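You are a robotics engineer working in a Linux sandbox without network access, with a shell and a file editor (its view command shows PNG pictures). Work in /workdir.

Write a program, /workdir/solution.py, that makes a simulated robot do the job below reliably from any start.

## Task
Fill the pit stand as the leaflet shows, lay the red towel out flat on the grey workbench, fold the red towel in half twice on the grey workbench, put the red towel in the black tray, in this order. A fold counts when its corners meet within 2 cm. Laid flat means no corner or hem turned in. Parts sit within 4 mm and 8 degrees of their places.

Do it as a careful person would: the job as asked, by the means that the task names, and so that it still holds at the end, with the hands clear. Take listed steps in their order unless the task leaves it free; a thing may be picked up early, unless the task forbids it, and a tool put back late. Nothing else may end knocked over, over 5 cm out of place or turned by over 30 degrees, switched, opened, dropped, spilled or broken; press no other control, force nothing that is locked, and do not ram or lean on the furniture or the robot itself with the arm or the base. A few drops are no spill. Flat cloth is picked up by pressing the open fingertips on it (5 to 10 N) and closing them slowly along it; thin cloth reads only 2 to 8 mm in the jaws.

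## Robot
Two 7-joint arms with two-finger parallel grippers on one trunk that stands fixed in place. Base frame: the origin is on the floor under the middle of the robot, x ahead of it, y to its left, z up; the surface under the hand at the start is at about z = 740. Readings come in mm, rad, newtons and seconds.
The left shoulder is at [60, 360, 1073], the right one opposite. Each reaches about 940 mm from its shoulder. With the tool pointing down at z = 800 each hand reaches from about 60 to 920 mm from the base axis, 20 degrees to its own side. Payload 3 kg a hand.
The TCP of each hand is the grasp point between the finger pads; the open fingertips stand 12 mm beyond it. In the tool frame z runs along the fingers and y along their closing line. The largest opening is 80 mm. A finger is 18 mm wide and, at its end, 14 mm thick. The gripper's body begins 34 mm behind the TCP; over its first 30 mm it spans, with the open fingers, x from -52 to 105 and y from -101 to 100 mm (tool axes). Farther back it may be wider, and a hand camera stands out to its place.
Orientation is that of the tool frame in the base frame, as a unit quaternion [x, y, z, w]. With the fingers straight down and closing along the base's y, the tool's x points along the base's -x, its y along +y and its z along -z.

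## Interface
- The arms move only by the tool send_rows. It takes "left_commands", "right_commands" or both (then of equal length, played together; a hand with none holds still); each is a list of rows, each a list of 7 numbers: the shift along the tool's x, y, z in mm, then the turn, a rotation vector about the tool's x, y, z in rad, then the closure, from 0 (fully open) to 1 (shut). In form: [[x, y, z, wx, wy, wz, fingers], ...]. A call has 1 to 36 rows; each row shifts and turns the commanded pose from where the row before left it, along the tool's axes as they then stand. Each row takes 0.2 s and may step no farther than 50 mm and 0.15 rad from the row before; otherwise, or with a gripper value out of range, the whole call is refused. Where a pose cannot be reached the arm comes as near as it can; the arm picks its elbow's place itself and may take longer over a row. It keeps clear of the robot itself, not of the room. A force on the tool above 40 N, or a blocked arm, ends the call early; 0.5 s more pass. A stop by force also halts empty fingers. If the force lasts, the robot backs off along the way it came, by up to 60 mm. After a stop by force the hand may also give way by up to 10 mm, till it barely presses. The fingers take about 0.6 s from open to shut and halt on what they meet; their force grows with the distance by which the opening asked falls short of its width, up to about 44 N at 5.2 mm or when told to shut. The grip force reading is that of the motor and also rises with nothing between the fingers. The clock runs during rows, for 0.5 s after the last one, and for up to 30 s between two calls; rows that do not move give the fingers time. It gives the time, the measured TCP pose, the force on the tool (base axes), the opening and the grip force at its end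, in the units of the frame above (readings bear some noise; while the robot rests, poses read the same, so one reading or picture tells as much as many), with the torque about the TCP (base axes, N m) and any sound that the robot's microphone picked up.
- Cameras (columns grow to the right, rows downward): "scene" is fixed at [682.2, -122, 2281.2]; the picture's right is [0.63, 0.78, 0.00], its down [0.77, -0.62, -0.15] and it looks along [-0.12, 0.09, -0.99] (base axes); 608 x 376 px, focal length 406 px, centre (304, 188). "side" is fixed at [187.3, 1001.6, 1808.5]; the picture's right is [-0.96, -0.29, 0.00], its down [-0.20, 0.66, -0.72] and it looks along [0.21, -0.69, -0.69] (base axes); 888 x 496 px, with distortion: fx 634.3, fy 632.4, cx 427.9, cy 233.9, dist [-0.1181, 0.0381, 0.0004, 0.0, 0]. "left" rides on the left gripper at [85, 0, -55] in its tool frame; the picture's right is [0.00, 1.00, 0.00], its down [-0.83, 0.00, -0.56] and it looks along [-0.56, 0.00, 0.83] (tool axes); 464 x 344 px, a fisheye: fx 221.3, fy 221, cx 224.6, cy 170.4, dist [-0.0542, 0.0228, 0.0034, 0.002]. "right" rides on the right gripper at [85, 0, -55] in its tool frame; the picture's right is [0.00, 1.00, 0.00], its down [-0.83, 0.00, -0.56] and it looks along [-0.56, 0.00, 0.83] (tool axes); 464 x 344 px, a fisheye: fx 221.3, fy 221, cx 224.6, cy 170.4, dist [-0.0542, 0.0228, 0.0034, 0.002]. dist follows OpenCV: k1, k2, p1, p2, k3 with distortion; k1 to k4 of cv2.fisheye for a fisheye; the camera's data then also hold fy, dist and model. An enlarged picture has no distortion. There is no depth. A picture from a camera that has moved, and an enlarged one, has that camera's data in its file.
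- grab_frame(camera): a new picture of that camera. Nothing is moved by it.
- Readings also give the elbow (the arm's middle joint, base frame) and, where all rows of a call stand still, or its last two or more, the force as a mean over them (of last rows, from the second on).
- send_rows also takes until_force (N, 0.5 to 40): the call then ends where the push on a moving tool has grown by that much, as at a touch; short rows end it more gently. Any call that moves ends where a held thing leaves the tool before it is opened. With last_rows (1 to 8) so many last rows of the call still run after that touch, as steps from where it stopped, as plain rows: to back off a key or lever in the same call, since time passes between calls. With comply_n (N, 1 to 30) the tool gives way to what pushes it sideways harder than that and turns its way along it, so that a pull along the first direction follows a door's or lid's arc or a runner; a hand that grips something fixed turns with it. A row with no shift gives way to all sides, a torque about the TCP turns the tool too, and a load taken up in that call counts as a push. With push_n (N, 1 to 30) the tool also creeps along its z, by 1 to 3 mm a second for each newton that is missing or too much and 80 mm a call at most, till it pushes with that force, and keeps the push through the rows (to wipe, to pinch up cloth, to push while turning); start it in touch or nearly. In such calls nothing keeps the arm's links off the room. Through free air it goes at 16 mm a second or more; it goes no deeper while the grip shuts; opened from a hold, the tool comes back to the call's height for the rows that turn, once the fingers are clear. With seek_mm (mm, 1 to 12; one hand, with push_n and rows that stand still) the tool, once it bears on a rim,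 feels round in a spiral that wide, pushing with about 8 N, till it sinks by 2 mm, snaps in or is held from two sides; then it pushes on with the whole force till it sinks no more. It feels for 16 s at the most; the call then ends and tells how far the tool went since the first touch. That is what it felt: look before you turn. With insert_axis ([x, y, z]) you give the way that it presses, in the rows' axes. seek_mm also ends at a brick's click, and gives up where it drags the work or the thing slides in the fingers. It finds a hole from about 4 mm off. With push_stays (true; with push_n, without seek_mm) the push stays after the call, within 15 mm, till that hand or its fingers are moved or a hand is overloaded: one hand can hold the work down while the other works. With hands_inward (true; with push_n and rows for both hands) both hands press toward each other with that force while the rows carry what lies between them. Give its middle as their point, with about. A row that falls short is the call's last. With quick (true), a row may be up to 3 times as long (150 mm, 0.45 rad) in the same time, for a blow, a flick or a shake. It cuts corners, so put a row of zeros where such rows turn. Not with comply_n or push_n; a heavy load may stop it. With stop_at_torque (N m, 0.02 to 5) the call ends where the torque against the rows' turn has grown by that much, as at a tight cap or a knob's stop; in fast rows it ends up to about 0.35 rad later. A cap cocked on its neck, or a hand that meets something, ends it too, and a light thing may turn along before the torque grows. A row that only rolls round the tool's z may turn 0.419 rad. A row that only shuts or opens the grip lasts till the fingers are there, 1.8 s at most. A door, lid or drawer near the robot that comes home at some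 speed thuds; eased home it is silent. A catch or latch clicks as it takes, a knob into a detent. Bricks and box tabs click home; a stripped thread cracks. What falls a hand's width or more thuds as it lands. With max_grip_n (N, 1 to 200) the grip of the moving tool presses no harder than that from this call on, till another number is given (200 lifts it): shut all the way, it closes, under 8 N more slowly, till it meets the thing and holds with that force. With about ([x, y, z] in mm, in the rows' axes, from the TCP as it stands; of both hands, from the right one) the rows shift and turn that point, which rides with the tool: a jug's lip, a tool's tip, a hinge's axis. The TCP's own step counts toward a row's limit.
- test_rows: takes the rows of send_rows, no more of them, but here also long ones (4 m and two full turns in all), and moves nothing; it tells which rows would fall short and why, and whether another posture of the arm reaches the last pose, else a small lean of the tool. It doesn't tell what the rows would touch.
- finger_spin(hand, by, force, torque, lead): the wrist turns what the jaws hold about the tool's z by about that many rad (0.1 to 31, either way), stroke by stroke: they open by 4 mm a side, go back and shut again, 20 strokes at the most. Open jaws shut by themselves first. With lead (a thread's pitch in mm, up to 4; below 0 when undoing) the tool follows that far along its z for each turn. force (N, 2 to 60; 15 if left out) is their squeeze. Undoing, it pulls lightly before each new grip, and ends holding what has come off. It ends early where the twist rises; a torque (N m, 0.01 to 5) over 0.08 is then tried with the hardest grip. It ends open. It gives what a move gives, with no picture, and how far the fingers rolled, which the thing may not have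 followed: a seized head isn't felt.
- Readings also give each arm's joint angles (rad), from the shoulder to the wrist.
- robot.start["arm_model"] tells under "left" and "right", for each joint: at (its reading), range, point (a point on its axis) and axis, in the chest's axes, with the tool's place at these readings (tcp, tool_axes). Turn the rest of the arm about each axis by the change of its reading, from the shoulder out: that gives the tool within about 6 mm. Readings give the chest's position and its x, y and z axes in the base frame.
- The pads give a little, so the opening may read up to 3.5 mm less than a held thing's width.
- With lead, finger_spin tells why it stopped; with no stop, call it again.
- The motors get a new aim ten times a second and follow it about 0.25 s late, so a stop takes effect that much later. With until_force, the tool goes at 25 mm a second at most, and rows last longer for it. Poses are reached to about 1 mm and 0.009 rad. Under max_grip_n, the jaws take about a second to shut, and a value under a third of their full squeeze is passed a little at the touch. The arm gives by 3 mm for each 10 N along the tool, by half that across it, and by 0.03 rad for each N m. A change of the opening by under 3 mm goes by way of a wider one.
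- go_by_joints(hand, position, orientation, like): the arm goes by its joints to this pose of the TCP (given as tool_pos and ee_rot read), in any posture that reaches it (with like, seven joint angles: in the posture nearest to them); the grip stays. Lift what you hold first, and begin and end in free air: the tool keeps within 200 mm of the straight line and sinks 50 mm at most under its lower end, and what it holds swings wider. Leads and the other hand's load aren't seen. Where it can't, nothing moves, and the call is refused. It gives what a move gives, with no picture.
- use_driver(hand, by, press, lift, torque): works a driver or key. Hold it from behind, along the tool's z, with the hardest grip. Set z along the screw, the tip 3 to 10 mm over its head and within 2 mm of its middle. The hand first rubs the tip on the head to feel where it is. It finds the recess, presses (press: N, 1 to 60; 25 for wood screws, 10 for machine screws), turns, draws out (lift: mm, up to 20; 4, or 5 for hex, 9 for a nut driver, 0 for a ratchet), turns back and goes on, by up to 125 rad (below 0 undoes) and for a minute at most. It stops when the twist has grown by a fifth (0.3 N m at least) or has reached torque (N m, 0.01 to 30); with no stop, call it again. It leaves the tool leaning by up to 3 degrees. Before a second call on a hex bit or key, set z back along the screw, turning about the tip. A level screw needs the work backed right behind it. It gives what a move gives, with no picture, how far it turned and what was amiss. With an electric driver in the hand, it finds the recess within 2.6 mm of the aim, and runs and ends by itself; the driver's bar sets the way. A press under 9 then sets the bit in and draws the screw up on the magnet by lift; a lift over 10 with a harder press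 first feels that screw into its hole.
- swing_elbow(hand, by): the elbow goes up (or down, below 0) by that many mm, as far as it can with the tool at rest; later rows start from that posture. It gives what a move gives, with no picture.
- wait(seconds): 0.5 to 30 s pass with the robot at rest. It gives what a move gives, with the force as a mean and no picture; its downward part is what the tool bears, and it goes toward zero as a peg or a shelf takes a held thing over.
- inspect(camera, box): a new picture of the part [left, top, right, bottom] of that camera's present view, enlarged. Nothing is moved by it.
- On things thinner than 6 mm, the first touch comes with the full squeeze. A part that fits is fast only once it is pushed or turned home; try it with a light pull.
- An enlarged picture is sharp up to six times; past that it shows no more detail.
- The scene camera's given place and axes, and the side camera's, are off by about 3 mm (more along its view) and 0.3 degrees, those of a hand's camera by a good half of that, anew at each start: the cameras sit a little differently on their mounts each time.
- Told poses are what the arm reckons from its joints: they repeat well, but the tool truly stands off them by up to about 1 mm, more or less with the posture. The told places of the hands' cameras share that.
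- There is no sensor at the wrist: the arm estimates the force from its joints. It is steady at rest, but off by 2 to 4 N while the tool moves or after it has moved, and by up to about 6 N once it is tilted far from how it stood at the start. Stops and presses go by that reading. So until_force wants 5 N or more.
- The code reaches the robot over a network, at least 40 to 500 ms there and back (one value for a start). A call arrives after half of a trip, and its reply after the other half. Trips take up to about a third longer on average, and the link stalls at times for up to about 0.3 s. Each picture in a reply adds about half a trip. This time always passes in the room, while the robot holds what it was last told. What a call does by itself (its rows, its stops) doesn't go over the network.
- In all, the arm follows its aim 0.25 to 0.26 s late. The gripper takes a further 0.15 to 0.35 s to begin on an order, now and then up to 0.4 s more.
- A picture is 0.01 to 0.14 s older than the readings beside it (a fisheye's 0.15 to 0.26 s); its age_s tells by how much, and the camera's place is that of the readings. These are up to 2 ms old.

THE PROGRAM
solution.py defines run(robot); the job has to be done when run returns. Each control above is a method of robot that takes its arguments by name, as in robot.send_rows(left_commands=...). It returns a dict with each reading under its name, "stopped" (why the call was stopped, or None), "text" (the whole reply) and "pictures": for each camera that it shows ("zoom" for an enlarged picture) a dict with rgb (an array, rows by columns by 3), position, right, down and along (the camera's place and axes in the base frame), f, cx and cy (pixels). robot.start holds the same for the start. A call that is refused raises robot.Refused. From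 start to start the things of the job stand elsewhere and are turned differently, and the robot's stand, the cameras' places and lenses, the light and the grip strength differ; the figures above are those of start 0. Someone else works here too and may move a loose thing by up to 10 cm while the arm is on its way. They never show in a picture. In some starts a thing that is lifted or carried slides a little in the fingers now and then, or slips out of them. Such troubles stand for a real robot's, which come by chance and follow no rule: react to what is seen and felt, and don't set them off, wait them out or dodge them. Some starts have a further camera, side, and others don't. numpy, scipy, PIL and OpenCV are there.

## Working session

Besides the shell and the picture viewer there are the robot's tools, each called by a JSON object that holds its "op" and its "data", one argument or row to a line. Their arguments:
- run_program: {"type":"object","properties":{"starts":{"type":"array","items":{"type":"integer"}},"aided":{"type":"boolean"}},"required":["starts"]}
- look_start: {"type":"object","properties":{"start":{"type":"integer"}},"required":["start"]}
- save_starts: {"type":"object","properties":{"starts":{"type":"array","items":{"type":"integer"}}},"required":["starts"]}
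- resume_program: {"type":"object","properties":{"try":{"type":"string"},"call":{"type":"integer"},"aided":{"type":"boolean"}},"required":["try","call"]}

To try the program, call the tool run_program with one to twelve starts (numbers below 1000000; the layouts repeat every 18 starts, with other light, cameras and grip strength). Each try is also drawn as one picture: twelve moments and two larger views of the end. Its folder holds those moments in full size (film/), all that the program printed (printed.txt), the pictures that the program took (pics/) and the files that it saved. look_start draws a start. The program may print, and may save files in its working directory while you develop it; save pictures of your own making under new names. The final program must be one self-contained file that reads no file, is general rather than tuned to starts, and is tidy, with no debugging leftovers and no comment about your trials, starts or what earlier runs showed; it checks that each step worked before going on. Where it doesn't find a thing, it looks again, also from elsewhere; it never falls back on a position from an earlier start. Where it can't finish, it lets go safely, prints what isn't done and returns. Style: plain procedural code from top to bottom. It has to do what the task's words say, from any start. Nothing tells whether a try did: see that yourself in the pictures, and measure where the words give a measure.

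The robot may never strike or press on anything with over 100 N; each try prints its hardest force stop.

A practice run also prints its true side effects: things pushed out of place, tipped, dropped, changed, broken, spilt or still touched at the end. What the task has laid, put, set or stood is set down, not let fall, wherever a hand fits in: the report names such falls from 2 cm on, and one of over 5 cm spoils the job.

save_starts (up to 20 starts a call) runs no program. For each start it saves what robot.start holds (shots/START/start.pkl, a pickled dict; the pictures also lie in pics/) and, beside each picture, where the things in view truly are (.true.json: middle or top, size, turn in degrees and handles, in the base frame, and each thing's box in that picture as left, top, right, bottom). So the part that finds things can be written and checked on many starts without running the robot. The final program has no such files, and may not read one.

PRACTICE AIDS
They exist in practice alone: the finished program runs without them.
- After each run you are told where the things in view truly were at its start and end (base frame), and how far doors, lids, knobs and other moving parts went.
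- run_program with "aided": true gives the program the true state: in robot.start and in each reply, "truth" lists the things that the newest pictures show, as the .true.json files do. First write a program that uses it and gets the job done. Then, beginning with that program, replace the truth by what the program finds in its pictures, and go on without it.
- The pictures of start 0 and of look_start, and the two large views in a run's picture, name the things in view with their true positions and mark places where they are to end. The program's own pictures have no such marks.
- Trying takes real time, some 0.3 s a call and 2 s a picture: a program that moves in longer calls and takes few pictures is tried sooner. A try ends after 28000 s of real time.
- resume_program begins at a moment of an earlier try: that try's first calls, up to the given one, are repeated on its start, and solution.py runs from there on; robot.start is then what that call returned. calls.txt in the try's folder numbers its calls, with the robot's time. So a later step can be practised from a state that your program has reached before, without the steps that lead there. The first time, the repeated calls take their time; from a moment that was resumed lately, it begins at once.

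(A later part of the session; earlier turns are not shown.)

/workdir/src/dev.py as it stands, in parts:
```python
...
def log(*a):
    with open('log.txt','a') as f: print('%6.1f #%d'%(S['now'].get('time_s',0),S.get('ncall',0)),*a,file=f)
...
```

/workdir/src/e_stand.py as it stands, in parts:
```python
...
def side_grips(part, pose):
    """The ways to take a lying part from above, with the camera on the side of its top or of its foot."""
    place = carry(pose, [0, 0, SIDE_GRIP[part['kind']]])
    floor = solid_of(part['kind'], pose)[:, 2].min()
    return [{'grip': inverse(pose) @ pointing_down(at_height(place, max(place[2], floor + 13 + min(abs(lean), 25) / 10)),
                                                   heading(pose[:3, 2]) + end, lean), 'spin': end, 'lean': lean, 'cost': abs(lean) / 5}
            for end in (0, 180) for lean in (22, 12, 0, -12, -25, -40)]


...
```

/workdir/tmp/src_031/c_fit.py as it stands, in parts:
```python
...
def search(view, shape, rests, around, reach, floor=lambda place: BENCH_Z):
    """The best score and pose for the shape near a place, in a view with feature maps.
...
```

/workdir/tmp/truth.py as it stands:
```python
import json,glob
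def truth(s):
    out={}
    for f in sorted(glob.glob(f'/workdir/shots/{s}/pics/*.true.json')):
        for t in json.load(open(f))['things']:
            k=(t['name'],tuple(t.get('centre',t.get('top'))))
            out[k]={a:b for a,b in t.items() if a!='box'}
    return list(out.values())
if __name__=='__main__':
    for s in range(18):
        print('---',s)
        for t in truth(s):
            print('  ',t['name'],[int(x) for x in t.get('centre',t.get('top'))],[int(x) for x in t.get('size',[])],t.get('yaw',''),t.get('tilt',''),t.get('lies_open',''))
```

```bash
cd /workdir; cat tmp/u6.py; cat tmp/u7.py tmp/t9.py tmp/t10.py; cat tmp/ed.py
```

```text
exec(open('/workdir/tmp/lib.py').read())
import re
def tip(v,h):
    S['now']=v['now']; return carry(pose_of(h),(0,0,12))
def cor(v): return np.array([t for t in v['truth'] if t['name']=='red towel'][0]['own_corners'])
def events(run):
    ev=[]
    for l in open(f'/workdir/runs/{run}/log.txt'):
        m=re.search(r'#\d+ view (\d+)',l)
        if m: n=int(m[1])
        m=re.search(r'TOWEL (\w+)',l)
        if m and m[1] not in('early',): ev.append((m[1],n))
    return ev
def runs(*pats): return [os.path.basename(r) for p in pats for r in sorted(glob.glob('/workdir/runs/%s*'%p))]
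exec(open('/workdir/tmp/u6.py').read())
for run in runs(*sys.argv[1:]):
    ev=[e for e in events(run) if e[0]!='top']
    for i,(t,n) in enumerate(ev):
        if t=='pinched' and i+3<len(ev) and ev[i+2][0]=='end':
            a,b,c,d,e=[V(run,ev[i+k][1]) for k in (-1,0,1,2,3)]
            if length(cor(a)[:,None]-cor(a)).sum()<4000: continue
            o=run[:3]+run[-2:]
            for h in HANDS:
                k=length(cor(a)-tip(b,h)).argmin(); g=length(cor(a)-tip(d,h)).argmin(); u=unit((cor(a)[g]-cor(a)[k])*(1,1,0)); w=np.cross(u,UP)
                G=[(cor(x)[g]-cor(a)[g])@u for x in (b,c,d,e)]; T=(tip(d,h)-cor(a)[g])@u
                o+=' | k%d w%4.1f goal %3.0f %3.0f %3.0f %3.0f tip %3.0f'%(k,b['now'][h+'_width'],*G,T)+' err %3.0f %3.0f'%tuple((cor(e)[k]-cor(e)[g])@np.array([u,w]).T)
            print(o)
# t9.py RUN : the four corners round fold 2, relative to the bottom corner (u: ahead, w: left)
exec(open('/workdir/tmp/lib.py').read())
import re
def tip(v,h):
    S['now']=v['now']; return carry(pose_of(h),(0,0,12))
def cor(v): return np.array([t for t in v['truth'] if t['name']=='red towel'][0]['own_corners'])
for run in sorted(glob.glob('/workdir/runs/%s*'%sys.argv[1])):
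    run=os.path.basename(run); ev=[]
    for l in open(f'/workdir/runs/{run}/log.txt'):
        m=re.search(r'#\d+ view (\d+)',l)
        if m: n=int(m[1])
        m=re.search(r'TOWEL (\w+)',l)
        if m and m[1] in('seen','pinched','mid','end'): ev.append((m[1],n))
    for i,(t,n) in enumerate(ev):
        if t=='pinched' and i+3<len(ev) and ev[i+2][0]=='end':
            a,b,c,d,e=[V(run,ev[i+k][1]) for k in (-1,0,1,2,3)]; f=V(run,ev[i+4][1]) if i+4<len(ev) and ev[i+4][0]=='seen' else None
            ca=cor(a)
            if np.ptp(ca[:,1])>150: continue
            far=np.argsort(-ca[:,0])[:2]; near=np.argsort(ca[:,0])[:2]
            o=[*far[np.argsort(ca[far,2])],*near[np.argsort(-ca[near,2])]]
            u=unit((ca[o[0]]-ca[o[3]])*(1,1,0)); M=np.array([u,np.cross(UP,u)]).T
            fmt=lambda x:' '.join('%3.0f,%3.0f'%tuple(p) for p in np.atleast_2d(x@M))
            D=lambda v:length(cor(v)[:,None,:2]-cor(v)[None,:,:2]).max()
            print(run[-2:],n,'pre',fmt(ca[o[1]]-ca[o[0]]),fmt(ca[o[2]]-ca[o[3]]),'|w %4.1f %4.1f'%(b['now']['left_width'],b['now']['right_width']),'gath %2.0f'%(((ca[o[0]]-ca[o[3]])-(cor(b)[o[0]]-tip(b,'left')))@u),'inh',fmt(cor(b)[o[2:]]-tip(b,'left')),'|tip',fmt(tip(d,'left')-cor(d)[o[0]]),'end',fmt(cor(d)[o[1:]]-cor(d)[o[0]]),'|post',fmt(cor(e)[o[1:]]-cor(e)[o[0]]),'D %.0f'%D(e),'' if f is None else '%.0f'%D(f))
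# t10.py RUN : corners before / after the transfer in the towel's own frame
exec(open('/workdir/tmp/lib.py').read()); load('f_cloth','g_towel')
import re
def T(v): return [t for t in v['truth'] if t['name']=='red towel'][0]
def cor(v): return np.array(T(v)['own_corners'])
for run in sorted(glob.glob('/workdir/runs/%s*'%sys.argv[1])):
    run=os.path.basename(run); ev=[]
    for l in open(f'/workdir/runs/{run}/log.txt'):
        m=re.search(r'#\d+ view (\d+)',l)
        if m: n=int(m[1])
        m=re.search(r'TOWEL (\w+)',l)
        if m and m[1] in('seen','held'): ev.append((m[1],n))
    for i,(t,n) in enumerate(ev):
        if t=='held' and i+1<len(ev):
            a,b,c=[V(run,ev[i+k][1]) for k in (-1,0,1)]
            o=np.argsort(cor(a)[:,2]); out=[]
            for v in (a,b,c):
                k=cor(v)[o]; d=heading(k.mean(0)-T(v)['centre']); u=way(d-45); M=np.array([u,np.cross(UP,u),UP]).T
                out.append('%3.0f z%.0f '%(d,k[0,2]-740)+' '.join('%3.0f,%3.0f,%2.0f'%tuple(p) for p in (k[1:]-k[0])@M)+' D%.0f'%length(k[:,None,:2]-k[None,:,:2]).max())
            tr=[t for t in c['truth'] if t['name']=='towel tray'][0]; P=shift(at_height(tr['top'],740))@turn(UP,wrap(tr['yaw'],90))
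            print(run[-2:],ev[i+1][1],' | '.join(out),'w',b['now']['left_width'],b['now']['right_width'],'ctr',carry(inverse(P),T(c)['centre'])[:2].round(),'max',carry(inverse(P),cor(c))[:,:2].max(0).round())
print(T(c))
def edit(path):
    global s,p
    if 'p' in globals(): open(p,'w').write(s)
    p=path and '/workdir/src/'+path+'.py'
    if p: s=open(p).read()
def rep(a,b,n=1):
    global s
    assert s.count(a)>=1,a
    s=s.replace(a,b) if n==0 else s.replace(a,b,n)
def between(a,b,new):
    global s
    i=s.index(a); j=s.index(b,i) if b else len(s); s=s[:i]+new+s[j:]
```

```bash
cd /workdir; export OMP_NUM_THREADS=1; sed -i 's/floor + 13 + min(abs(lean), 25)/floor + 14 + min(abs(lean), 25)/' src/e_stand.py; timeout 250 python3 tmp/u7.py 029 031; timeout 150 python3 tmp/t9.py 029;  timeout 150 python3 tmp/t9.py 031
```

```text
02950 | k2 w 5.5 goal -16 -16 -14 -14 tip -48 err  -4   9 | k1 w 4.5 goal -29 -31 -23 -22 tip -63 err  -6   6
02954 | k0 w 5.1 goal -15 -14 -11 -11 tip -45 err  -2   8 | k1 w 5.9 goal -16 -18 -13 -13 tip -52 err -12   2
02955 | k3 w 5.8 goal -18 -18  -9  -9 tip -49 err  -6   8 | k0 w 5.5 goal -17 -17 -11 -11 tip -53 err -11   6
02960 | k2 w 5.2 goal -13 -13  -9  -8 tip -44 err -10   3 | k1 w 4.2 goal -17 -17 -14 -14 tip -52 err  -6   2
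02961 | k2 w 5.1 goal -10 -11  -7  -8 tip -42 err  -4  10 | k1 w 4.1 goal -20 -22 -13 -13 tip -55 err  -7   2
02962 | k0 w 7.3 goal -15 -14  -7  -7 tip -47 err  -7   8 | k1 w 9.7 goal -12 -12 -11 -11 tip -45 err  -6   2
02963 | k2 w 5.5 goal -17 -17 -15 -14 tip -49 err  -7   6 | k1 w 5.5 goal -14 -13  -9  -9 tip -47 err  -4   1
02964 | k2 w 5.0 goal -12 -12  -7  -6 tip -45 err -11  10 | k1 w 4.5 goal -22 -24 -16 -16 tip -57 err  -5   6
02967 | k1 w 6.2 goal -16 -15 -14 -14 tip -48 err  -3  11 | k0 w 7.8 goal -15 -18 -13 -13 tip -50 err  -7  12
03173 | k2 w 5.2 goal -15 -21 -21 -21 tip -30 err  21   7 | k1 w11.2 goal -27 -22  23  27 tip -37 err  19   3
03174 | k2 w 5.5 goal -15 -15  -6  -6 tip -23 err  15   6 | k1 w 5.5 goal -17 -17  -8  -8 tip -31 err  11   8
03175 | k2 w 5.2 goal -14 -16  -8  -7 tip -30 err  10  18 | k1 w 4.6 goal -25 -23   3   3 tip -37 err  -8   9
03181 | k2 w 5.1 goal -14 -14 -10  -9 tip -23 err  15  20 | k1 w 4.5 goal -18 -18  -4  -5 tip -34 err   2   6
03182 | k2 w 4.5 goal -14 -16 -13 -13 tip -33 err  13  14 | k1 w 4.2 goal -24 -23   1   2 tip -38 err  -4  11
03182 | k0 w 4.9 goal -13 -12 -11 -10 tip -29 err  14  11 | k3 w 5.9 goal -20 -22  -4  -5 tip -37 err  -2  11
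03184 | k2 w 5.1 goal -15 -15 -10  -9 tip -28 err  14  10 | k1 w 6.7 goal -19 -24 -15 -15 tip -39 err   9  10
03188 | k2 w 5.5 goal -14 -16 -14 -13 tip -28 err  16  12 | k1 w11.3 goal -28 -30  -3  -3 tip -45 err  11   8
03189 | k2 w 5.2 goal -14 -16 -13 -11 tip -25 err  15  20 | k1 w 5.4 goal -21 -20   7   9 tip -35 err -11  16
03189 | k1 w 5.8 goal -15 -16 -10 -10 tip -31 err  10  12 | k2 w 5.0 goal -15 -15  -8  -8 tip -27 err  12  10
50 45 pre   6, -6   9, -4 |w  6.8 12.9 gath 28 inh  -2,  8  -4,  6 |tip -49,-19 end   4, -6 -48,-11 -50,-14 |post   4, -6 -16, -4 -28, -2 D 32 37
54 67 pre   2,-12   8, -2 |w  7.4 12.9 gath 31 inh  -4, 12  -2, 14 |tip -48,-22 end   3,-11 -48,-11 -49, -9 |post   3, -8  -7,-10 -17, -6 D 20 32
55 73 pre   6,-11   8, -6 |w  6.3 12.8 gath 31 inh  -5, 11  -3,  9 |tip -43,-26 end   7,-10 -44,-16 -44,-18 |post   7, -8  -8, -8 -24,-11 D 31 29
60 52 pre   2, -6   2,-10 |w  5.9  7.0 gath 26 inh  -3, 10  -3,  8 |tip -50,-23 end   2, -7 -51,-14 -51,-15 |post   3, -7 -14, -8 -28, -5 D 31 34
61 47 pre   2, -7  10, -3 |w  6.8 13.3 gath 28 inh  -2, 19  -2, 11 |tip -52,-19 end   2, -8 -52,  0 -54, -8 |post   2, -8 -17, -2 -29, -3 D 31 33
62 58 pre   2, -6   8, -7 |w  4.3 13.8 gath 21 inh  -2,  7  -0, 10 |tip -56,-15 end   3, -5 -56, -9 -55, -5 |post   2, -6 -37, -6 -51,  2 D 54 51
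63 50 pre   1, -4   6, -7 |w  5.5  7.0 gath 27 inh  -3,  7  -3, 11 |tip -50,-21 end   1, -5 -51,-13 -52, -9 |post   1, -5 -17, -7 -35, -6 D 36 42
64 56 pre   6, -5  10,-11 |w 12.8  6.0 gath 34 inh  -4, 11  -5, 12 |tip -51,-23 end   6, -7 -52,-14 -53,-12 |post   6, -6   7,-15  -2, -7 D 17 27
67 67 pre  12, -7  11, -3 |w  6.8 12.7 gath 35 inh  -3,  5  -1, 16 |tip -44,-23 end   8, -5 -45,-19 -45, -8 |post   8, -4  -2, -7 -14, -5 D 22 24
73 147 pre   6, 18  12, 19 |w  8.3 13.5 gath 42 inh  -3, 19 -14, -1 |tip -21,  4 end   7, 17 -23, 24 -37,  3 |post   7, 18  25, 28  22,  3 D 37 28
74 131 pre   8, 11   7, 15 |w 12.6 12.9 gath 34 inh  -7, 20  -5,  3 |tip -28, -7 end   6, 13 -32, 13 -32, -5 |post   7, 13   9, 18  -3,  1 D 21 19
75 135 pre   9, -8  18, 10 |w  8.7 13.6 gath 29 inh   0, 21  -4, 12 |tip -11,-19 end   9,-10  -8,  1 -10, -7 |post  11, -9  13,  6  14, -2 D 15 15
81 133 pre   6,  2  20, 15 |w  5.7 12.6 gath 26 inh  -2, 32  -2, 11 |tip -22,-10 end   7, -2 -15, 18 -22,  1 |post   8, -1   1, 20   6,  3 D 22 22
82 120 pre  11, -4  15, 12 |w  6.3  8.8 gath 32 inh   1, 36  -3, 16 |tip -13,-17 end   9, -5  -6, 17 -15, -1 |post  11, -6  11, 16  -0,  5 D 21 21
82 192 pre  11, -3  12, 13 |w  7.3 11.5 gath 43 inh  -6, 20 -14,  6 |tip -33, -8 end  10, -3 -33,  8 -50, -3 |post  10, -1  13, 11   4, -4 D 17 
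84 138 pre  10,  9  10, 14 |w  9.1 12.2 gath 33 inh  -5, 16  -3,  7 |tip -15, -5 end  10,  8 -17, 10 -19,  2 |post  10,  8  27, 17  13,  5 D 32 29
88 127 pre   8, 11  14, 16 |w  6.2  6.6 gath 40 inh  -5, 20 -13,  2 |tip -21, -9 end   7, 11 -22,  8 -115,-109 |post   7, 12   5, 18 -111,-109 D 172 163
89 166 pre  10, 12  12, 10 |w  6.8 10.6 gath 32 inh  -1, 32  -4, 18 |tip -21, -4 end   7, 11 -19, 32 -23, 15 |post   7, 11   5, 34  -1, 22 D 34 22
```

```bash
cd /workdir; export OMP_NUM_THREADS=1; timeout 150 python3 tmp/t10.py 029;  timeout 150 python3 tmp/t10.py 031; cat tmp/u10.py tmp/u11.py tmp/lib.py
```

```text
50 57  47 z5   4, -6, 6 -16, -3,10 -28, -1,20 D32 |  46 z6   4, -6, 6 -16, -3, 9 -29, -1,19 D33 |  49 z8   1,-11, 6 -19, -9,10 -35, -3,21 D37 w 25.5 13.4 ctr [4. 9.] max [90. 88.]
54 79  46 z3   3, -8,10  -7,-10,15 -17, -6,28 D20 |  47 z3   3, -8,11  -7,-10,15 -18, -7,28 D21 |  49 z7  -2,-13,13 -11,-23,14 -25,-19,27 D32 w 27.3 14.4 ctr [-9. -7.] max [67. 82.]
55 85  51 z3   6, -9, 8  -9, -7,13 -25, -8,18 D31 |  51 z3   5, -9, 8  -9, -8,13 -25, -8,18 D30 |  47 z7   2,-14, 8  -9,-18,12 -25,-15,17 D29 w 26.0 13.2 ctr [10.  3.] max [95. 83.]
60 64  40 z3   3, -7, 6 -14, -7,12 -28, -3,20 D31 |  39 z3   2, -7, 6 -14, -8,12 -28, -4,20 D30 |  46 z8   1,-15, 5 -15,-19,11 -31,-13,18 D34 w 25.5 15.4 ctr [-0.  9.] max [81. 97.]
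61 61  54 z3   1, -8, 7 -17, -0,10 -29,  0,24 D31 |  55 z3   2, -8, 7 -18, -3,11 -31, -5,25 D33 |  50 z33  -0, -6,-6 -12,-15,-9 -30,-13,-1 D33 w 26.9 12.2 ctr [ 4. 18.] max [ 72. 104.]
62 70  47 z3 -37, -4,14   2, -6,14 -51,  5,21 D54 |  47 z3 -37, -5,13   2, -5,14 -49,  3,22 D51 |  51 z7 -38,-16,12  -1,-13,14 -50, -8,22 D51 w 23.8 18.9 ctr [6. 7.] max [98. 90.]
63 62  50 z4   1, -5, 6 -18, -6,11 -35, -3,21 D36 |  48 z4   1, -5, 6 -17, -6,11 -36, -4,21 D37 |  48 z15   4,-17,-1 -14,-34, 5 -32,-26,13 D42 w 25.2 8.9 ctr [ 8. 15.] max [ 94. 104.]
64 68  49 z3   7, -5, 3   8,-15,11  -1, -7,19 D17 |  51 z3   6, -6, 4   9,-15,12  -6, -9,19 D17 |  53 z9   3,-15, 4   3,-27,11 -13,-19,17 D27 w 27.5 13.5 ctr [-14.  -7.] max [62. 81.]
67 81  46 z6   8, -4, 5  -2, -7,13 -14, -5,24 D22 |  43 z6   8, -5, 5  -2, -8,13 -15, -8,24 D23 |  35 z14   2,-14, 6  -3,-18,10 -19,-14,17 D24 w 26.2 10.0 ctr [11.  1.] max [100.  69.]
{'name': 'red towel', 'centre': [400.0, -388.0, 757.0], 'corners': [[315.0, -446.0, 766.0], [473.0, -467.0, 748.0], [489.0, -320.0, 754.0], [334.0, -305.0, 751.0]], 'top_z': 782.0, 'own_corners': [[489.0, -334.0, 760.0], [483.0, -337.0, 764.0], [468.0, -331.0, 771.0], [489.0, -320.0, 754.0]], 'lies_open': 0.28}
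73 159  59 z3   8, 18, 6  26, 27, 6  22,  2,17 D37 |  60 z3   9, 18, 6  26, 26, 8  20,  2,17 D37 |  57 z7   8, 10, 2  22, 17, 3  14, -2,19 D28 w 26.8 13.0 ctr [-6. -7.] max [67. 86.]
74 144  52 z3   9, 12, 5  11, 17,10  -3,  1,21 D21 |  53 z3   8, 13, 5  11, 17,10  -3,  1,21 D20 |  49 z7   5,  7, 6   7,  9,13 -10, -1,22 D19 w 31.8 14.1 ctr [-18. -18.] max [56. 64.]
75 155  42 z3  13,  6, 4  11, -9, 5  14, -2,17 D15 |  41 z3  13,  6, 4  12, -9, 5  15, -2,17 D15 |  37 z7  12, -3, 6  10,-20, 4  13, -5,15 D22 w 25.2 13.6 ctr [-23. -16.] max [54. 63.]
81 152  48 z3   8, -1, 5   2, 20, 6   6,  3,18 D22 |  48 z3   8, -2, 5   1, 19, 6   5,  2,18 D22 |  48 z7   9,-15, 5   2,  3, 7   7, -7,17 D20 w 25.2 13.8 ctr [-11.  -0.] max [66. 79.]
84 149  45 z3  10,  8, 1  27, 17, 6  13,  5,22 D32 |  45 z3  10,  8, 1  27, 16, 7  13,  4,22 D31 |  53 z7  10,  1, 4  27, 10, 5   8,  6,21 D29 w 28.6 14.7 ctr [-19.  -5.] max [66. 76.]
88 138  61 z3  10, 10, 1   9, 16, 8 -134,-79,26 D172 |  60 z3  10, 10, 1   8, 16, 8 -125,-81,22 D165 |  51 z7   7,  3, 5   6,  4,11 -134,-78,28 D163 w 25.4 12.5 ctr [-4. -6.] max [75. 75.]
89 178  63 z3  10, 32, 3   8, 10, 4   3, 22,16 D34 |  64 z3   9, 32, 2   8, 10, 3  -2, 21,15 D33 |  48 z7  11, 19, 5   7,  1, 5  -7, 10,17 D22 w 26.5 10.4 ctr [-8.  6.] max [65. 96.]
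{'name': 'red towel', 'centre': [376.0, -492.0, 756.0], 'corners': [[304.0, -416.0, 757.0], [308.0, -569.0, 755.0], [458.0, -560.0, 765.0], [452.0, -404.0, 752.0]], 'top_z': 775.0, 'own_corners': [[434.0, -414.0, 764.0], [452.0, -404.0, 752.0], [449.0, -423.0, 752.0], [442.0, -424.0, 747.0]], 'lies_open': 0.28}
exec(open('/workdir/tmp/u6.py').read())
load('f_cloth','g_towel')
def state(run,n):
    true_scene(int(run[-2:])%18); S.update(pickle.load(open(f'/workdir/runs/{run}/S{n}.pkl','rb')))
exec(open('/workdir/tmp/u10.py').read())
state('031_start75',max(int(os.path.basename(f)[1:-4]) for f in glob.glob('/workdir/runs/031_start75/S5[0-7]*.pkl')))
print(place_of(S['poses']['bench']),place_of(S['poses']['tray']))
for q in ([0.7,0.31,-0.74,2.79,0.15,0.32,0.74],[0.93,-0.11,-1.2,2.84,-0.6,0.59,1.2]):
    B=ball_places('right',np.array([q]),30)[0]; k=(B[7:,1]-RADII[7:]).argmin()+7; print(k,B[k],B[k,1]-RADII[k],B[9:16].round().tolist())
for n,vn in ((471,125),(499,129),(523,133)):
    state('031_start82',n); v=V('031_start82',vn); T=towel_in(v,4); fake_park('left'); fake_park('right')
    def plan_for_either_hand(o):
        print(n,place_of(S['poses']['tray']),heading(S['poses']['tray'][:3,0]),place_of(np.array(o[0]['poses'])).round().tolist())
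        for a,b in ((0,2),(0,3),(0,4),(0,5),(0,6),(3,None),(5,None)):
            w=ways_to_do('right',[dict(x,poses=x['poses'][a:b]) for x in o],60,(),S['parked']['left']); print('  ',a,b,len(w),sorted({x['lean'] for x in w}))
        raise Trouble
    with contextlib.suppress(Trouble): put_in_tray(T)
import pickle,time,json,sys,glob,os
sys.path.insert(0,'/workdir/tmp')
from truth import truth
def load(*parts):
    for p in parts: exec(compile(open(f'/workdir/src/{p}.py').read(),p,'exec'),globals())
load('a_core','b_cam')
np.set_printoptions(precision=2,suppress=True,linewidth=200)
def V(run,n): return pickle.load(open(f'/workdir/runs/{run}/v{n:03d}.pkl','rb'))
def rect(v,pose,xr,yr,res):
    xs=np.arange(xr[0],xr[1],res)+res/2; ys=np.arange(yr[1],yr[0],-res)-res/2
    g=np.stack(list(np.meshgrid(xs,ys))+[np.zeros((len(ys),len(xs)))],-1)
    return sample(v['rgb'],project(v,carry(pose,g)))[:,:,::-1].copy()
def grid(im,xr,yr,res,step=10):
    for x in range(int(np.ceil(xr[0]/step))*step,int(xr[1])+1,step):
        c=int((x-xr[0])/res); cv2.line(im,(c,0),(c,6),(0,255,255),1); cv2.putText(im,str(x),(c-8,18),0,.33,(0,255,255),1)
        for y in range(int(np.ceil(yr[0]/step))*step,int(yr[1])+1,step): cv2.circle(im,(c,int((yr[1]-y)/res)),1,(0,255,255),-1)
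    for y in range(int(np.ceil(yr[0]/step))*step,int(yr[1])+1,step):
        r=int((yr[1]-y)/res); cv2.putText(im,str(y),(0,r+4),0,.33,(0,255,255),1)
    return im
def show(ims,cols=3,name='a'):
    h=max(i.shape[0] for i in ims); w=max(i.shape[1] for i in ims); R=np.zeros((h*((len(ims)+cols-1)//cols),w*min(cols,len(ims)),3),np.uint8)
    for k,i in enumerate(ims):
        if i.ndim==2: i=np.dstack([i]*3)
        R[k//cols*h:k//cols*h+i.shape[0],k%cols*w:k%cols*w+i.shape[1]]=i
    cv2.imwrite(f'/workdir/tmp/{name}.png',R)
load('c_fit')
RUNS=['014_start18']+[os.path.basename(r) for r in sorted(glob.glob('/workdir/runs/015*'))]
class Rb: Refused=KeyError
def begin(run):
    r=Rb(); r.start=pickle.load(open(f'/workdir/runs/{run}/start.pkl','rb')); prepare(r); read_cameras(); return truth(int(run.split('start')[1])%18)
def draw(im,v,shape,pose,col=(0,255,255),k=1):
    for u in project(v,outline(v,shape,pose)[0]): cv2.circle(im,tuple((((u+.5)*k-.5)*16).astype(int)),6,col,-1,cv2.LINE_AA,4)
    return im
def bgr(v,k=1): return cv2.resize(v['rgb'][:,:,::-1],None,fx=k,fy=k,interpolation=cv2.INTER_AREA if k<1 else cv2.INTER_CUBIC)
os.system('rm -f /workdir/tmp/a.png')
load('d_scene')

def whole(r):
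    a,b=V(r,1),V(r,9); v=dict(a); v['rgb']=np.hstack([a['rgb'][:,:720],b['rgb'][50:,250:]]); return v

def true_scene(s):
    r=Rb(); r.start=pickle.load(open(f'/workdir/shots/{s}/start.pkl','rb')); prepare(r); read_cameras(); T=truth(s); list_parts()
    b=np.array([t for t in T if t['name']=='grey workbench'][0]['top'])
    note('bench','bench',shift(b)); note('board','board',shift(b+[-140,250,0])@turn(UP,90))
    lf=[t for t in T if 'leaflet' in t['name']] or [{'centre':b+[160,160,0],'yaw':-90}]
    note('leaflet','leaflet',shift(at_height(lf[0]['centre'],740))@turn(UP,lf[0]['yaw'])@shift(0,-96.5,0))
    t=[t for t in T if t['name']=='pit stand'][0]; note('stand','stand',shift(at_height(t['centre'],740))@turn(UP,t['yaw']))
    t=[t for t in T if t['name']=='towel tray'][0]; note('tray','tray',shift(at_height(t['top'],740))@turn(UP,t['yaw']))
    left=list(T)
    for p in S['parts']:
        t=[t for t in left if p['kind'] in t['name'] and (p['colour'] in t['name'] or p['kind']=='battery')][0]; left.remove(t)
        R=turn(UP,t['yaw'])
        if t['tilt']>45: R=R@(turn([1,0,0],-90) if t['centre'][2]>750 else turn([0,1,0],90))
        note(p['name'],p['kind'],shift(t['centre'])@R@shift(-middle_of(SHAPES[p['kind']])))
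    return T
def put_arm(hand,q):
    P=tool_poses(hand,np.array([q]))[0]; S['now'].update({hand+'_joint angles':list(q),hand+'_tool_pos':P[:3,3],hand+'_ee_rot':Rotation.from_matrix(P[:3,:3]).as_quat()})
def fake_park(hand):
    place = shoulder(hand) + {'left': (130, 330, -60), 'right': (330, 20, -40)}[hand]
    put_arm(hand,ways_to_do(hand,[{'poses':[pointing_down(place,heading(place-shoulder(hand))+180)],'cost':0}],80)[0]['joints'][0])
load('e_stand'); log=lambda *a:None
def cal_from_start():
    global look
    old=look; look=lambda h,p: dict(present_view(h),camera=h)
    for h in HANDS: calibrate(h)
    look=old
def VC(run,n):
    v=V(run,n); S['now'].update(v['now']); return dict(v,pose=camera_pose(v)@shift(S['drift'][v['camera']])) if 'along' in v else v
def fake_look(h,pts):
    w=present_view(h); eye=place_of(w['pose']); v=dict(camera=h,pose=frame(eye,w['pose'][:3,1],np.mean(pts,0)-eye),f=300.,cx=232.,cy=232.)
    v['rgb']=sample(w['rgb'],project(w,eye+100*rays(v,np.dstack(np.meshgrid(np.arange(464),np.arange(464)))))); return v
def cal_from_start():
    global look
    old=look; look=fake_look
    for h in HANDS: calibrate(h)
    look=old
def VV(run,n):
    v=V(run,n); S['now'].update(v['now']); return v
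def true_stand(v):
    t=[t for t in v['truth'] if t['name']=='pit stand'][0]; return shift(at_height(t['centre'],740))@turn(UP,t['yaw'])
```

```bash
cd /workdir; export OMP_NUM_THREADS=1; cat > tmp/v1.py <<'E'
import re,glob,sys,numpy as np
for r in sorted(glob.glob('/workdir/runs/%s*'%sys.argv[1])):
    L=[(m[1],np.array(eval(m[2]))) for l in open(r+'/log.txt') for m in [re.search(r'TOWEL (\w+).*?(\[\[.*\]\])',l)] if m]
    for i,(t,c) in enumerate(L):
        if t=='held' and i+2<len(L):
            o=np.argsort(c[:,2])
            print(r[-2:],' | '.join('%s %s '%(t,c[o[0]])+' '.join('%3d,%3d'%tuple(p[:2]) for p in c[o[1:]]-c[o[0]]) for t,c in L[i:i+3]))
E
python3 tmp/v1.py 031; cat tmp/tv.py; tmp/lg 031_start82 900 2000 'view\|corner\|TOWEL\|>>\|share' | cut -c1-170 | head -70
```

```text
73 held [699  51 743]   4, 20  18, 32  19,  7 | at [ 659 -190  743]   2, 19  16, 32  19,  9 | seen [ 534 -365  747]   6, 11  18, 21  14,  1
74 held [714  88 743]   6, 14   8, 18  -3,  1 | at [ 677 -116  743]   4, 14   5, 19  -3,  1 | seen [ 538 -303  747]   5,  7   6,  9 -10, -2
75 held [653  40 743]  13,  5  11,-10  15, -3 | at [ 631 -161  743]  11,  9  13, -6  15,  3 | seen [ 490 -335  747]  11, -5   7,-21  12, -7
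81 held [645  38 743]   8, -2   0, 19   5,  2 | at [ 622 -151  743]   8,  0  -5, 19   5,  4 | seen [ 496 -328  747]  10,-15   2,  3   7, -7
84 held [711  49 743]  10,  8  27, 16  13,  4 | at [ 658 -148  743]   7, 11  20, 24  11, 10 | seen [ 533 -337  747]  10,  2  25, 14   7,  7
88 held [699  37 743]   7, 12   4, 18 -100,-110 | at [ 647 -186  743]   8, 12   6, 17 -98,-82 | seen [ 506 -346  747]   7,  4   6,  5 -126,-91
89 held [604  -1 743]  -2, 33   4, 12  -9, 19 | at [ 572 -247  743]  -3, 33   4, 12 -10, 18 | seen [ 442 -424  747]  10, 20   7,  1  -8, 10
# tv.py size cols run:n ...
exec(open('/workdir/tmp/lib.py').read())
W=int(sys.argv[1]); ims=[]
for a in sys.argv[3:]:
    if ':' in a: run,a=a.split(':'); run=os.path.basename(glob.glob('/workdir/runs/%s*'%run.replace('_','_start'))[0])
    v=V(run,int(a)); im=bgr(v)
    if 'along' not in v:
        m=patches(coloured(balanced(v),'towel')>.5)[0]; c=(m.min(0)+m.max(0))/2; w=int(np.ptp(m,axis=0).max()+50); im=cv2.getRectSubPix(im,(w,w),tuple(map(float,c)))
    k=W/max(im.shape[:2]); im=cv2.resize(im,None,fx=k,fy=k,interpolation=cv2.INTER_AREA); im=cv2.convertScaleAbs(im,alpha=1.35); cv2.putText(im,run[-2:]+':'+a,(3,14),0,.5,(0,255,255),1); ims.append(im)
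show(ims,int(sys.argv[2]))
 901.7 #420 pinched [('left', (90, -8), (755.5), 4.5), ('right', (-90, 0), (755.7), 4.2)]
109 901.7 #421 TOWEL pinched 0.94 top 757.0 [[626, 67, 743], [634, -210, 747], [348, -230, 743], [332, 53, 753]] [277. 283. 287. 294. 400. 407.]
110 907.7 #424 corner left [ 4 -5 0] misfit 0.015
111 907.7 #425 corner right [ 5 -11 0] misfit 0.002
112 907.7 #426 TOWEL mid 0.53 top 804.0 [[626, 68, 743], [631, -7, 793], [343, -29, 789], [333, 51, 753]] [ 75. 81. 289. 293. 299. 304.]
113 912.2 #428 TOWEL end 0.49 top 769.0 [[623, 92, 743], [634, 50, 758], [345, 34, 755], [332, 54, 753]] [ 24. 43. 284. 289. 293. 302.]
113 918.6 #430 STEP
114 939.4 #446 TOWEL seen 0.52 top 761.0 [[622, 93, 743], [633, 90, 755], [344, 68, 756], [331, 54, 750]] [ 11. 19. 279. 290. 294. 304.]
114 939.4 #446 size [308.1 160.5] short 11
114 939.4 #446 tray share scene 0.7859073955908723 [-0.1 0. 0. ]
115 950.5 #450 TOWEL top 0.52 top 761.0 [[622, 93, 743], [633, 90, 755], [344, 68, 756], [331, 54, 750]] [ 11. 19. 279. 290. 294. 304.]
115 950.5 #450 size [7.8 0.5] short 11
116 965.3 #456 corner left [ 2 -7 0] misfit 0.022
117 965.3 #457 corner right [-3 3 0] misfit 0.008
118 969.1 #459 corner left [1 0 0] misfit 0.032
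119 969.1 #460 corner right [1 1 0] misfit 0.011
119 976.7 #461 pinched [('left', (-90, 16), (759.0), 6.3), ('right', (90, 22), (758.6), 8.8)]
120 976.7 #462 TOWEL pinched 0.47 top 769.0 [[611, 91, 743], [621, 87, 754], [351, 68, 759], [350, 48, 746]] [ 11. 20. 261. 265. 271. 274.]
121 982.5 #465 corner left [1 4 0] misfit 0.048
122 982.5 #466 corner right [4 1 0] misfit 0.010
123 982.5 #467 TOWEL mid 0.29 top 818.0 [[609, 92, 743], [619, 88, 754], [551, 99, 808], [545, 79, 795]] [11. 21. 58. 65. 69. 75.]
124 987.1 #469 TOWEL end 0.26 top 788.0 [[627, 96, 743], [637, 92, 754], [619, 112, 777], [612, 93, 765]] [11. 15. 18. 20. 25. 27.]
124 1007.2 #471 STEP
125 1023.4 #485 TOWEL seen 0.28 top 775.0 [[626, 97, 743], [638, 93, 747], [635, 114, 744], [625, 102, 765]] [ 5. 13. 16. 16. 19. 21.]
125 1023.4 #485 size [158.8 170.9] short 17
125 1023.4 #485 tray share scene 0.7945639594783084 [ 0. -0.1 0. ]
126 1034.6 #489 TOWEL top 0.28 top 775.0 [[626, 97, 743], [638, 93, 747], [635, 114, 744], [625, 102, 765]] [ 5. 13. 16. 16. 19. 21.]
126 1034.6 #489 size [-141.6 10.9] short 17
126 1034.6 #489 size [ 8.6 10.9] short 17
127 1041.4 #492 tray share right 0.7854353892119678 [-2.9 6. 0. ]
128 1054.7 #499 tray share right 0.8078354466971117 [-1.3 -1.4 0. ]
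128 1054.7 #499 tray slid [ 43.1 -121.2 0. ]
128 1054.7 #499 STEP
129 1063.0 #509 TOWEL seen 0.28 top 775.0 [[626, 97, 743], [638, 93, 747], [635, 114, 744], [625, 102, 765]] [ 5. 13. 16. 16. 19. 21.]
129 1063.0 #509 size [158.8 170.9] short 17
129 1063.0 #509 tray share scene 0.7987492099603565 [ 2.4 -6. 0. ]
130 1074.1 #513 TOWEL top 0.28 top 775.0 [[626, 97, 743], [638, 93, 747], [635, 114, 744], [625, 102, 765]] [ 5. 13. 16. 16. 19. 21.]
130 1074.1 #513 size [-141.6 10.9] short 17
130 1074.1 #513 size [ 8.6 10.9] short 17
131 1081.0 #516 tray share right 0.8081338515053691 [-2.7 6. 0. ]
132 1093.2 #523 tray share right 0.7494258316502612 [-1.6 -0.9 0. ]
132 1093.2 #523 tray slid [ 86.5 -122.1 0. ]
132 1093.2 #523 STEP
133 1101.6 #533 TOWEL seen 0.28 top 775.0 [[626, 97, 743], [638, 93, 747], [635, 114, 744], [625, 102, 765]] [ 5. 13. 16. 16. 19. 21.]
133 1101.6 #533 size [158.8 170.9] short 17
133 1101.6 #533 tray share scene 0.750906175663479 [ 1.9 -1.5 0. ]
134 1112.5 #537 TOWEL top 0.28 top 775.0 [[626, 97, 743], [638, 93, 747], [635, 114, 744], [625, 102, 765]] [ 5. 13. 16. 16. 19. 21.]
134 1112.5 #537 size [-141.6 10.9] short 17
134 1112.5 #537 size [ 8.6 10.9] short 17
134 1112.5 #537 pairs [((0.6), ([630, 111]), ([667, -31])), (0.6, ([630, 111]), ([655, -55])), ((1.8), ([486, 73]), ([655, -55]))]
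134 1112.5 #537 spread 0
135 1133.9 #543 corner left [1 0 0] misfit 0.006
136 1133.9 #544 corner right [4 5 0] misfit 0.030
137 1137.5 #546 corner left [-3 -3 0] misfit 0.014
138 1137.5 #547 corner right [-11 3 0] misfit 0.027
138 1148.4 #548 pinched [('left', (90, 16), (765.9), 4.5), ('right', (90, -24), (767.8), 0.0)]
138 1156.4 #550 pinched [('right', (90, -24), (767.1), 0.0)]
138 1164.3 #552 pinched [('right', (90, -24), (766.7), 0.0)]
138 1166.2 #553 TROUBLE the fingers do not catch the towel
138 1170.0 #555 STEP
139 1188.1 #568 TOWEL seen 0.28 top 770.0 [[632, 99, 743], [643, 94, 746], [641, 117, 743], [633, 117, 757]] [ 8. 12. 18. 20. 23. 25.]
139 1188.1 #568 size [158.6 176.9] short 17
139 1188.1 #568 tray share scene 0.7398751906177103 [ 0.7 -4.4 0. ]
139 1188.1 #568 pairs [(0.3, ([637, 119]), ([662, -48])), (0.8, ([637, 119]), ([675, -26])), ((2.7), ([492, 84]), ([675, -26]))]
139 1188.1 #568 drag ['left'] [-73.8 -30.9 3. ]
140 1213.8 #574 corner left [-3 -5 0] misfit 0.016
141 1216.5 #576 corner left [-3 4 0] misfit 0.031
141 1222.9 #577 pinched [('left', (-90, 0), (768.3), 7.3)]
141 1232.5 #580 STEP
142 1244.5 #591 TOWEL seen 0.28 top 783.0 [[625, 123, 743], [636, 120, 746], [634, 142, 743], [546, 115, 760]] [11. 21. 22. 79. 90. 92.]
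```

```bash
cd /workdir; grep -n "GATHERED\|FOLD_OFFSET\|DRAWN" tmp/src_029/g_towel.py | cut -c1-170; grep -n "def free_room" -A8 src/d_scene.py; grep -n "def charts" -A14 src/d_scene.py; grep -n "def note" -A22 src/d_scene.py; cat tmp/t3.py | head -20
```

```text
11:GATHERED = {1: 33.0, 2: 42.0}
124:                   goal + ahead - GATHERED[layers] * onward + INSET * unit(across - goal) + (2 * LAYER * layers - 1) * UP)
101:def free_room(places, ignore=()):
102-    """How far the places on the bench are from its edge and from all that is on it."""
103-    return np.min([bench_margin(places)] + [level_distance(n, places) for n in S['obstacles'] if n not in ignore], 0)
104-
105-
106-def floor_at(place):
107-    """The height of what a loose part rests on at this place."""
108-    for name, height in (('stand', STAND_HEIGHT), ('board', BOARD_HEIGHT), ('tray', 4.0)):
109-        if name in S['obstacles'] and level_distance(name, place) < 5:
199:def charts(zoom=3.0, area=WHOLE_BENCH):
200-    """Charts of the bench, one after the other: from the fixed cameras, then from the hands held over it."""
201-    for camera in S['fixed']:
202-        yield chart(camera, *area, zoom)
203-    for hand, aside in (('left', -180), ('left', 40), ('right', 150)):
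204-        try:
205-            park(OTHER[hand])
206-            rise(hand)
207-            lookout = pointing_down(shoulder(hand) + (440, aside, 70), 0, -30)
208-            go_to_one_of(hand, [{'poses': [lookout @ turn(UP, spin)], 'cost': abs(spin) / 30} for spin in (-60, -30, 30, 60)])
209-        except Trouble:
210-            continue
211-        yield chart(hand, *area, 2.0)
212-
213-
63:def note(name, kind, pose):
64-    """Keeps where a thing is, also as an obstacle."""
65-    S['poses'][name] = pose
66-    S['obstacles'][name] = [block(pose @ foot, *form) for foot, *form in BULK[kind]]
67-    for part in S['parts']:
68-        if kind == 'stand' and part['seated']:
69-            note(part['name'], part['kind'], seat_of(part))
70-
71-
72:def note_heap(name, view, pixels, height):
73-    """Keeps a heap of cloth as an obstacle, made of the largest circles that fit into its patch of a chart."""
74-    mask = np.zeros(view['rgb'].shape[:2], np.uint8)
75-    mask[tuple(pixels.T[::-1])] = 1
76-    depth = ndimage.distance_transform_edt(ndimage.binary_fill_holes(ndimage.binary_closing(mask, iterations=8)))
77-    S['obstacles'][name] = []
78-    while depth.max() > 8 and len(S['obstacles'][name]) < 12:
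79-        _, radius, _, pixel = cv2.minMaxLoc(depth)
80-        size = 2 * radius, 2 * radius, min(height, radius + 12)
81-        S['obstacles'][name].append(block(shift(on_level(view, pixel, BENCH_Z)), size, radius))
82-        cv2.circle(depth, pixel, int(radius * 0.9), 0, -1)
83-
84-
85-def forget(name):
86-    S['poses'].pop(name, None)
87-    S['obstacles'].pop(name, None)
88-
89-
90-def level_distance(name, places):
91-    """How far the places are from the ground that a thing stands on."""
92-    heights = {pose[2, 3] for pose, _, _ in S['obstacles'][name]}
93-    return np.min([distance_to(name, places * (1, 1, 0) + z * UP) for z in heights], 0)
94-
__name__='x'; exec(open('/workdir/tmp/t2.py').read()); log=lambda *a: a[0] in('drag','spread','follow') and print(*a,end=' | ')
class Done(Exception): pass
def pinch(*a): raise Done()
def travel(*a): raise Done()
PAR=dict(f=.5,g=0)
def tr(f,*a):
    try: f(*a)
    except Done: pass
    except Trouble as e: print('!!',e,end=' | ')
for r in RUNS:
    s=int(r.split('start')[1])%18; filled(s); S['spreads']=0; print(s,end=' '); t0=time.time()
    v=V(r,9); rim=towel_rim(v); towel={'corners':corners_of(v,rim)}
    sheet,aside=choose_sheet()
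    if aside: tr(lay_flat,towel); note('tray','tray',shift(0,-aside,0)@S['poses']['tray'])
    tr(lay_flat,towel)
    quadrangle=lambda t: rectangle(t['pose'],t['size'])
    tr(fold_second,{'pose':sheet@shift(73,0,0),'size':np.array([147,312])})
    tr(put_in_tray,{'pose':sheet@shift(73,78,0),'size':np.array([147,156])})
    print('%.0fs'%(time.time()-t0))
```

```bash
cd /workdir; sed -n 114,128p tmp/src_029/g_towel.py; cat tmp/t2.py | head -12; cat tmp/t8.py | head -24; sed -n 52,62p src/d_scene.py; sed -n 95,100p src/d_scene.py
```

```text
def plan_fold(corners, layers):
    """The strokes that fold one layer from right to left, or two layers away from the robot; None if there are none.

    The first fold is shifted ahead a little, since its upper layer gains length on the inside of the second.
    """
    corners, ahead = (np.roll(corners, -1, 0), 7 * unit(corners[3] - corners[0])) if layers == 1 else (corners, 0)
    options = {}
    for hand, (corner, goal, beside, across) in (('left', corners[[0, 3, 1, 2]]), ('right', corners[[1, 2, 0, 3]])):
        onward = unit(goal - corner)
        path = arc(corner + INSET * (onward + unit(beside - corner)),
                   goal + ahead - GATHERED[layers] * onward + INSET * unit(across - goal) + (2 * LAYER * layers - 1) * UP)
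        options[hand] = strokes(path, -onward, onward, layers, 6, corner=corner, goal=goal)
    return plan_strokes(options)


exec(open('/workdir/tmp/lib.py').read()); load('f_cloth','g_towel'); log=print
def filled(s):
    T=true_scene(s)
    for p in S['parts']: note_seated(p)
    fake_park('left'); fake_park('right'); begin_with_towel(); return T
if __name__=='__main__':
  for s in range(18):
    filled(s); t0=time.time(); print(s,end=' ')
    try: choose_sheet()
    except Trouble as e: print(e)
  print(time.time()-t0)
__name__='x'
exec(open('/workdir/tmp/t2.py').read())
class Stop(Exception): pass
def fake_towel(pose,size,layers):
    c=rectangle(pose,size); rim=np.vstack([np.linspace(a,b,150) for a,b in zip(c,np.roll(c,-1,0))])
    return {'rim':rim,'pose':pose,'size':np.array(size),'layers':layers,'corners':[{'place':c[i],'hems':unit([c[i-3]-c[i],c[i-1]-c[i]]),'doubt':0} for i in range(4)]}
def pinch(plan,*a): raise Stop(''.join('%s%s %.0f'%(h[0],w['lean'],w['cost']) for h,w in plan.items()))
def lay_flat(t): raise Stop('NONE')
def slide_tray(by,t):
    out.append('SLIDE'); note('tray','tray',shift(by)@S['poses']['tray']); S['tray slid']=S['tray slid']+by; put_in_tray(t)
for s in eval(sys.argv[1]):
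    filled(s); out=[]; log=lambda *a: out.extend(a[1:])
    sheet=choose_sheet(); aside=tray_aside(sheet_edge(sheet)[None],40)[0]; note('tray','tray',shift(0,-aside,0)@S['poses']['tray'])
    out+=['ahead %.0f'%free_room(sheet_edge(sheet)+100*sheet[:3,0],['tray']).min()]
    c=fake_towel(sheet,(298,318),1)['corners']
    for l,r in ((0,1),(3,2)):
        p=plan_spread(sheet,{'left':c[l],'right':c[r]},1); out.append('-' if not p else '%.0f'%(p['left']['cost']+p['right']['cost']))
    try: put_in_tray(fake_towel(sheet@shift(75,80,0),(152,160),4))
    except Stop as e: out.append(e)
    print(s,*out,place_of(S['poses']['tray'])[:2].round(),S['poses']['bench'][:2,3])


def solid_of(kind, pose):
    return carry(pose, np.vstack([corners for _, corners in SHAPES[kind]]))


def apart(kind, a, b):
    """How far any point of the thing moves from one pose to the other."""
    return length(solid_of(kind, a) - solid_of(kind, b)).max()



def bench_margin(places):
    """How far inside the bench's edge the places are."""
    return (BENCH_SIZE / 2 - np.abs(carry(inverse(S['poses']['bench']), places)[..., :2])).min(-1)
```

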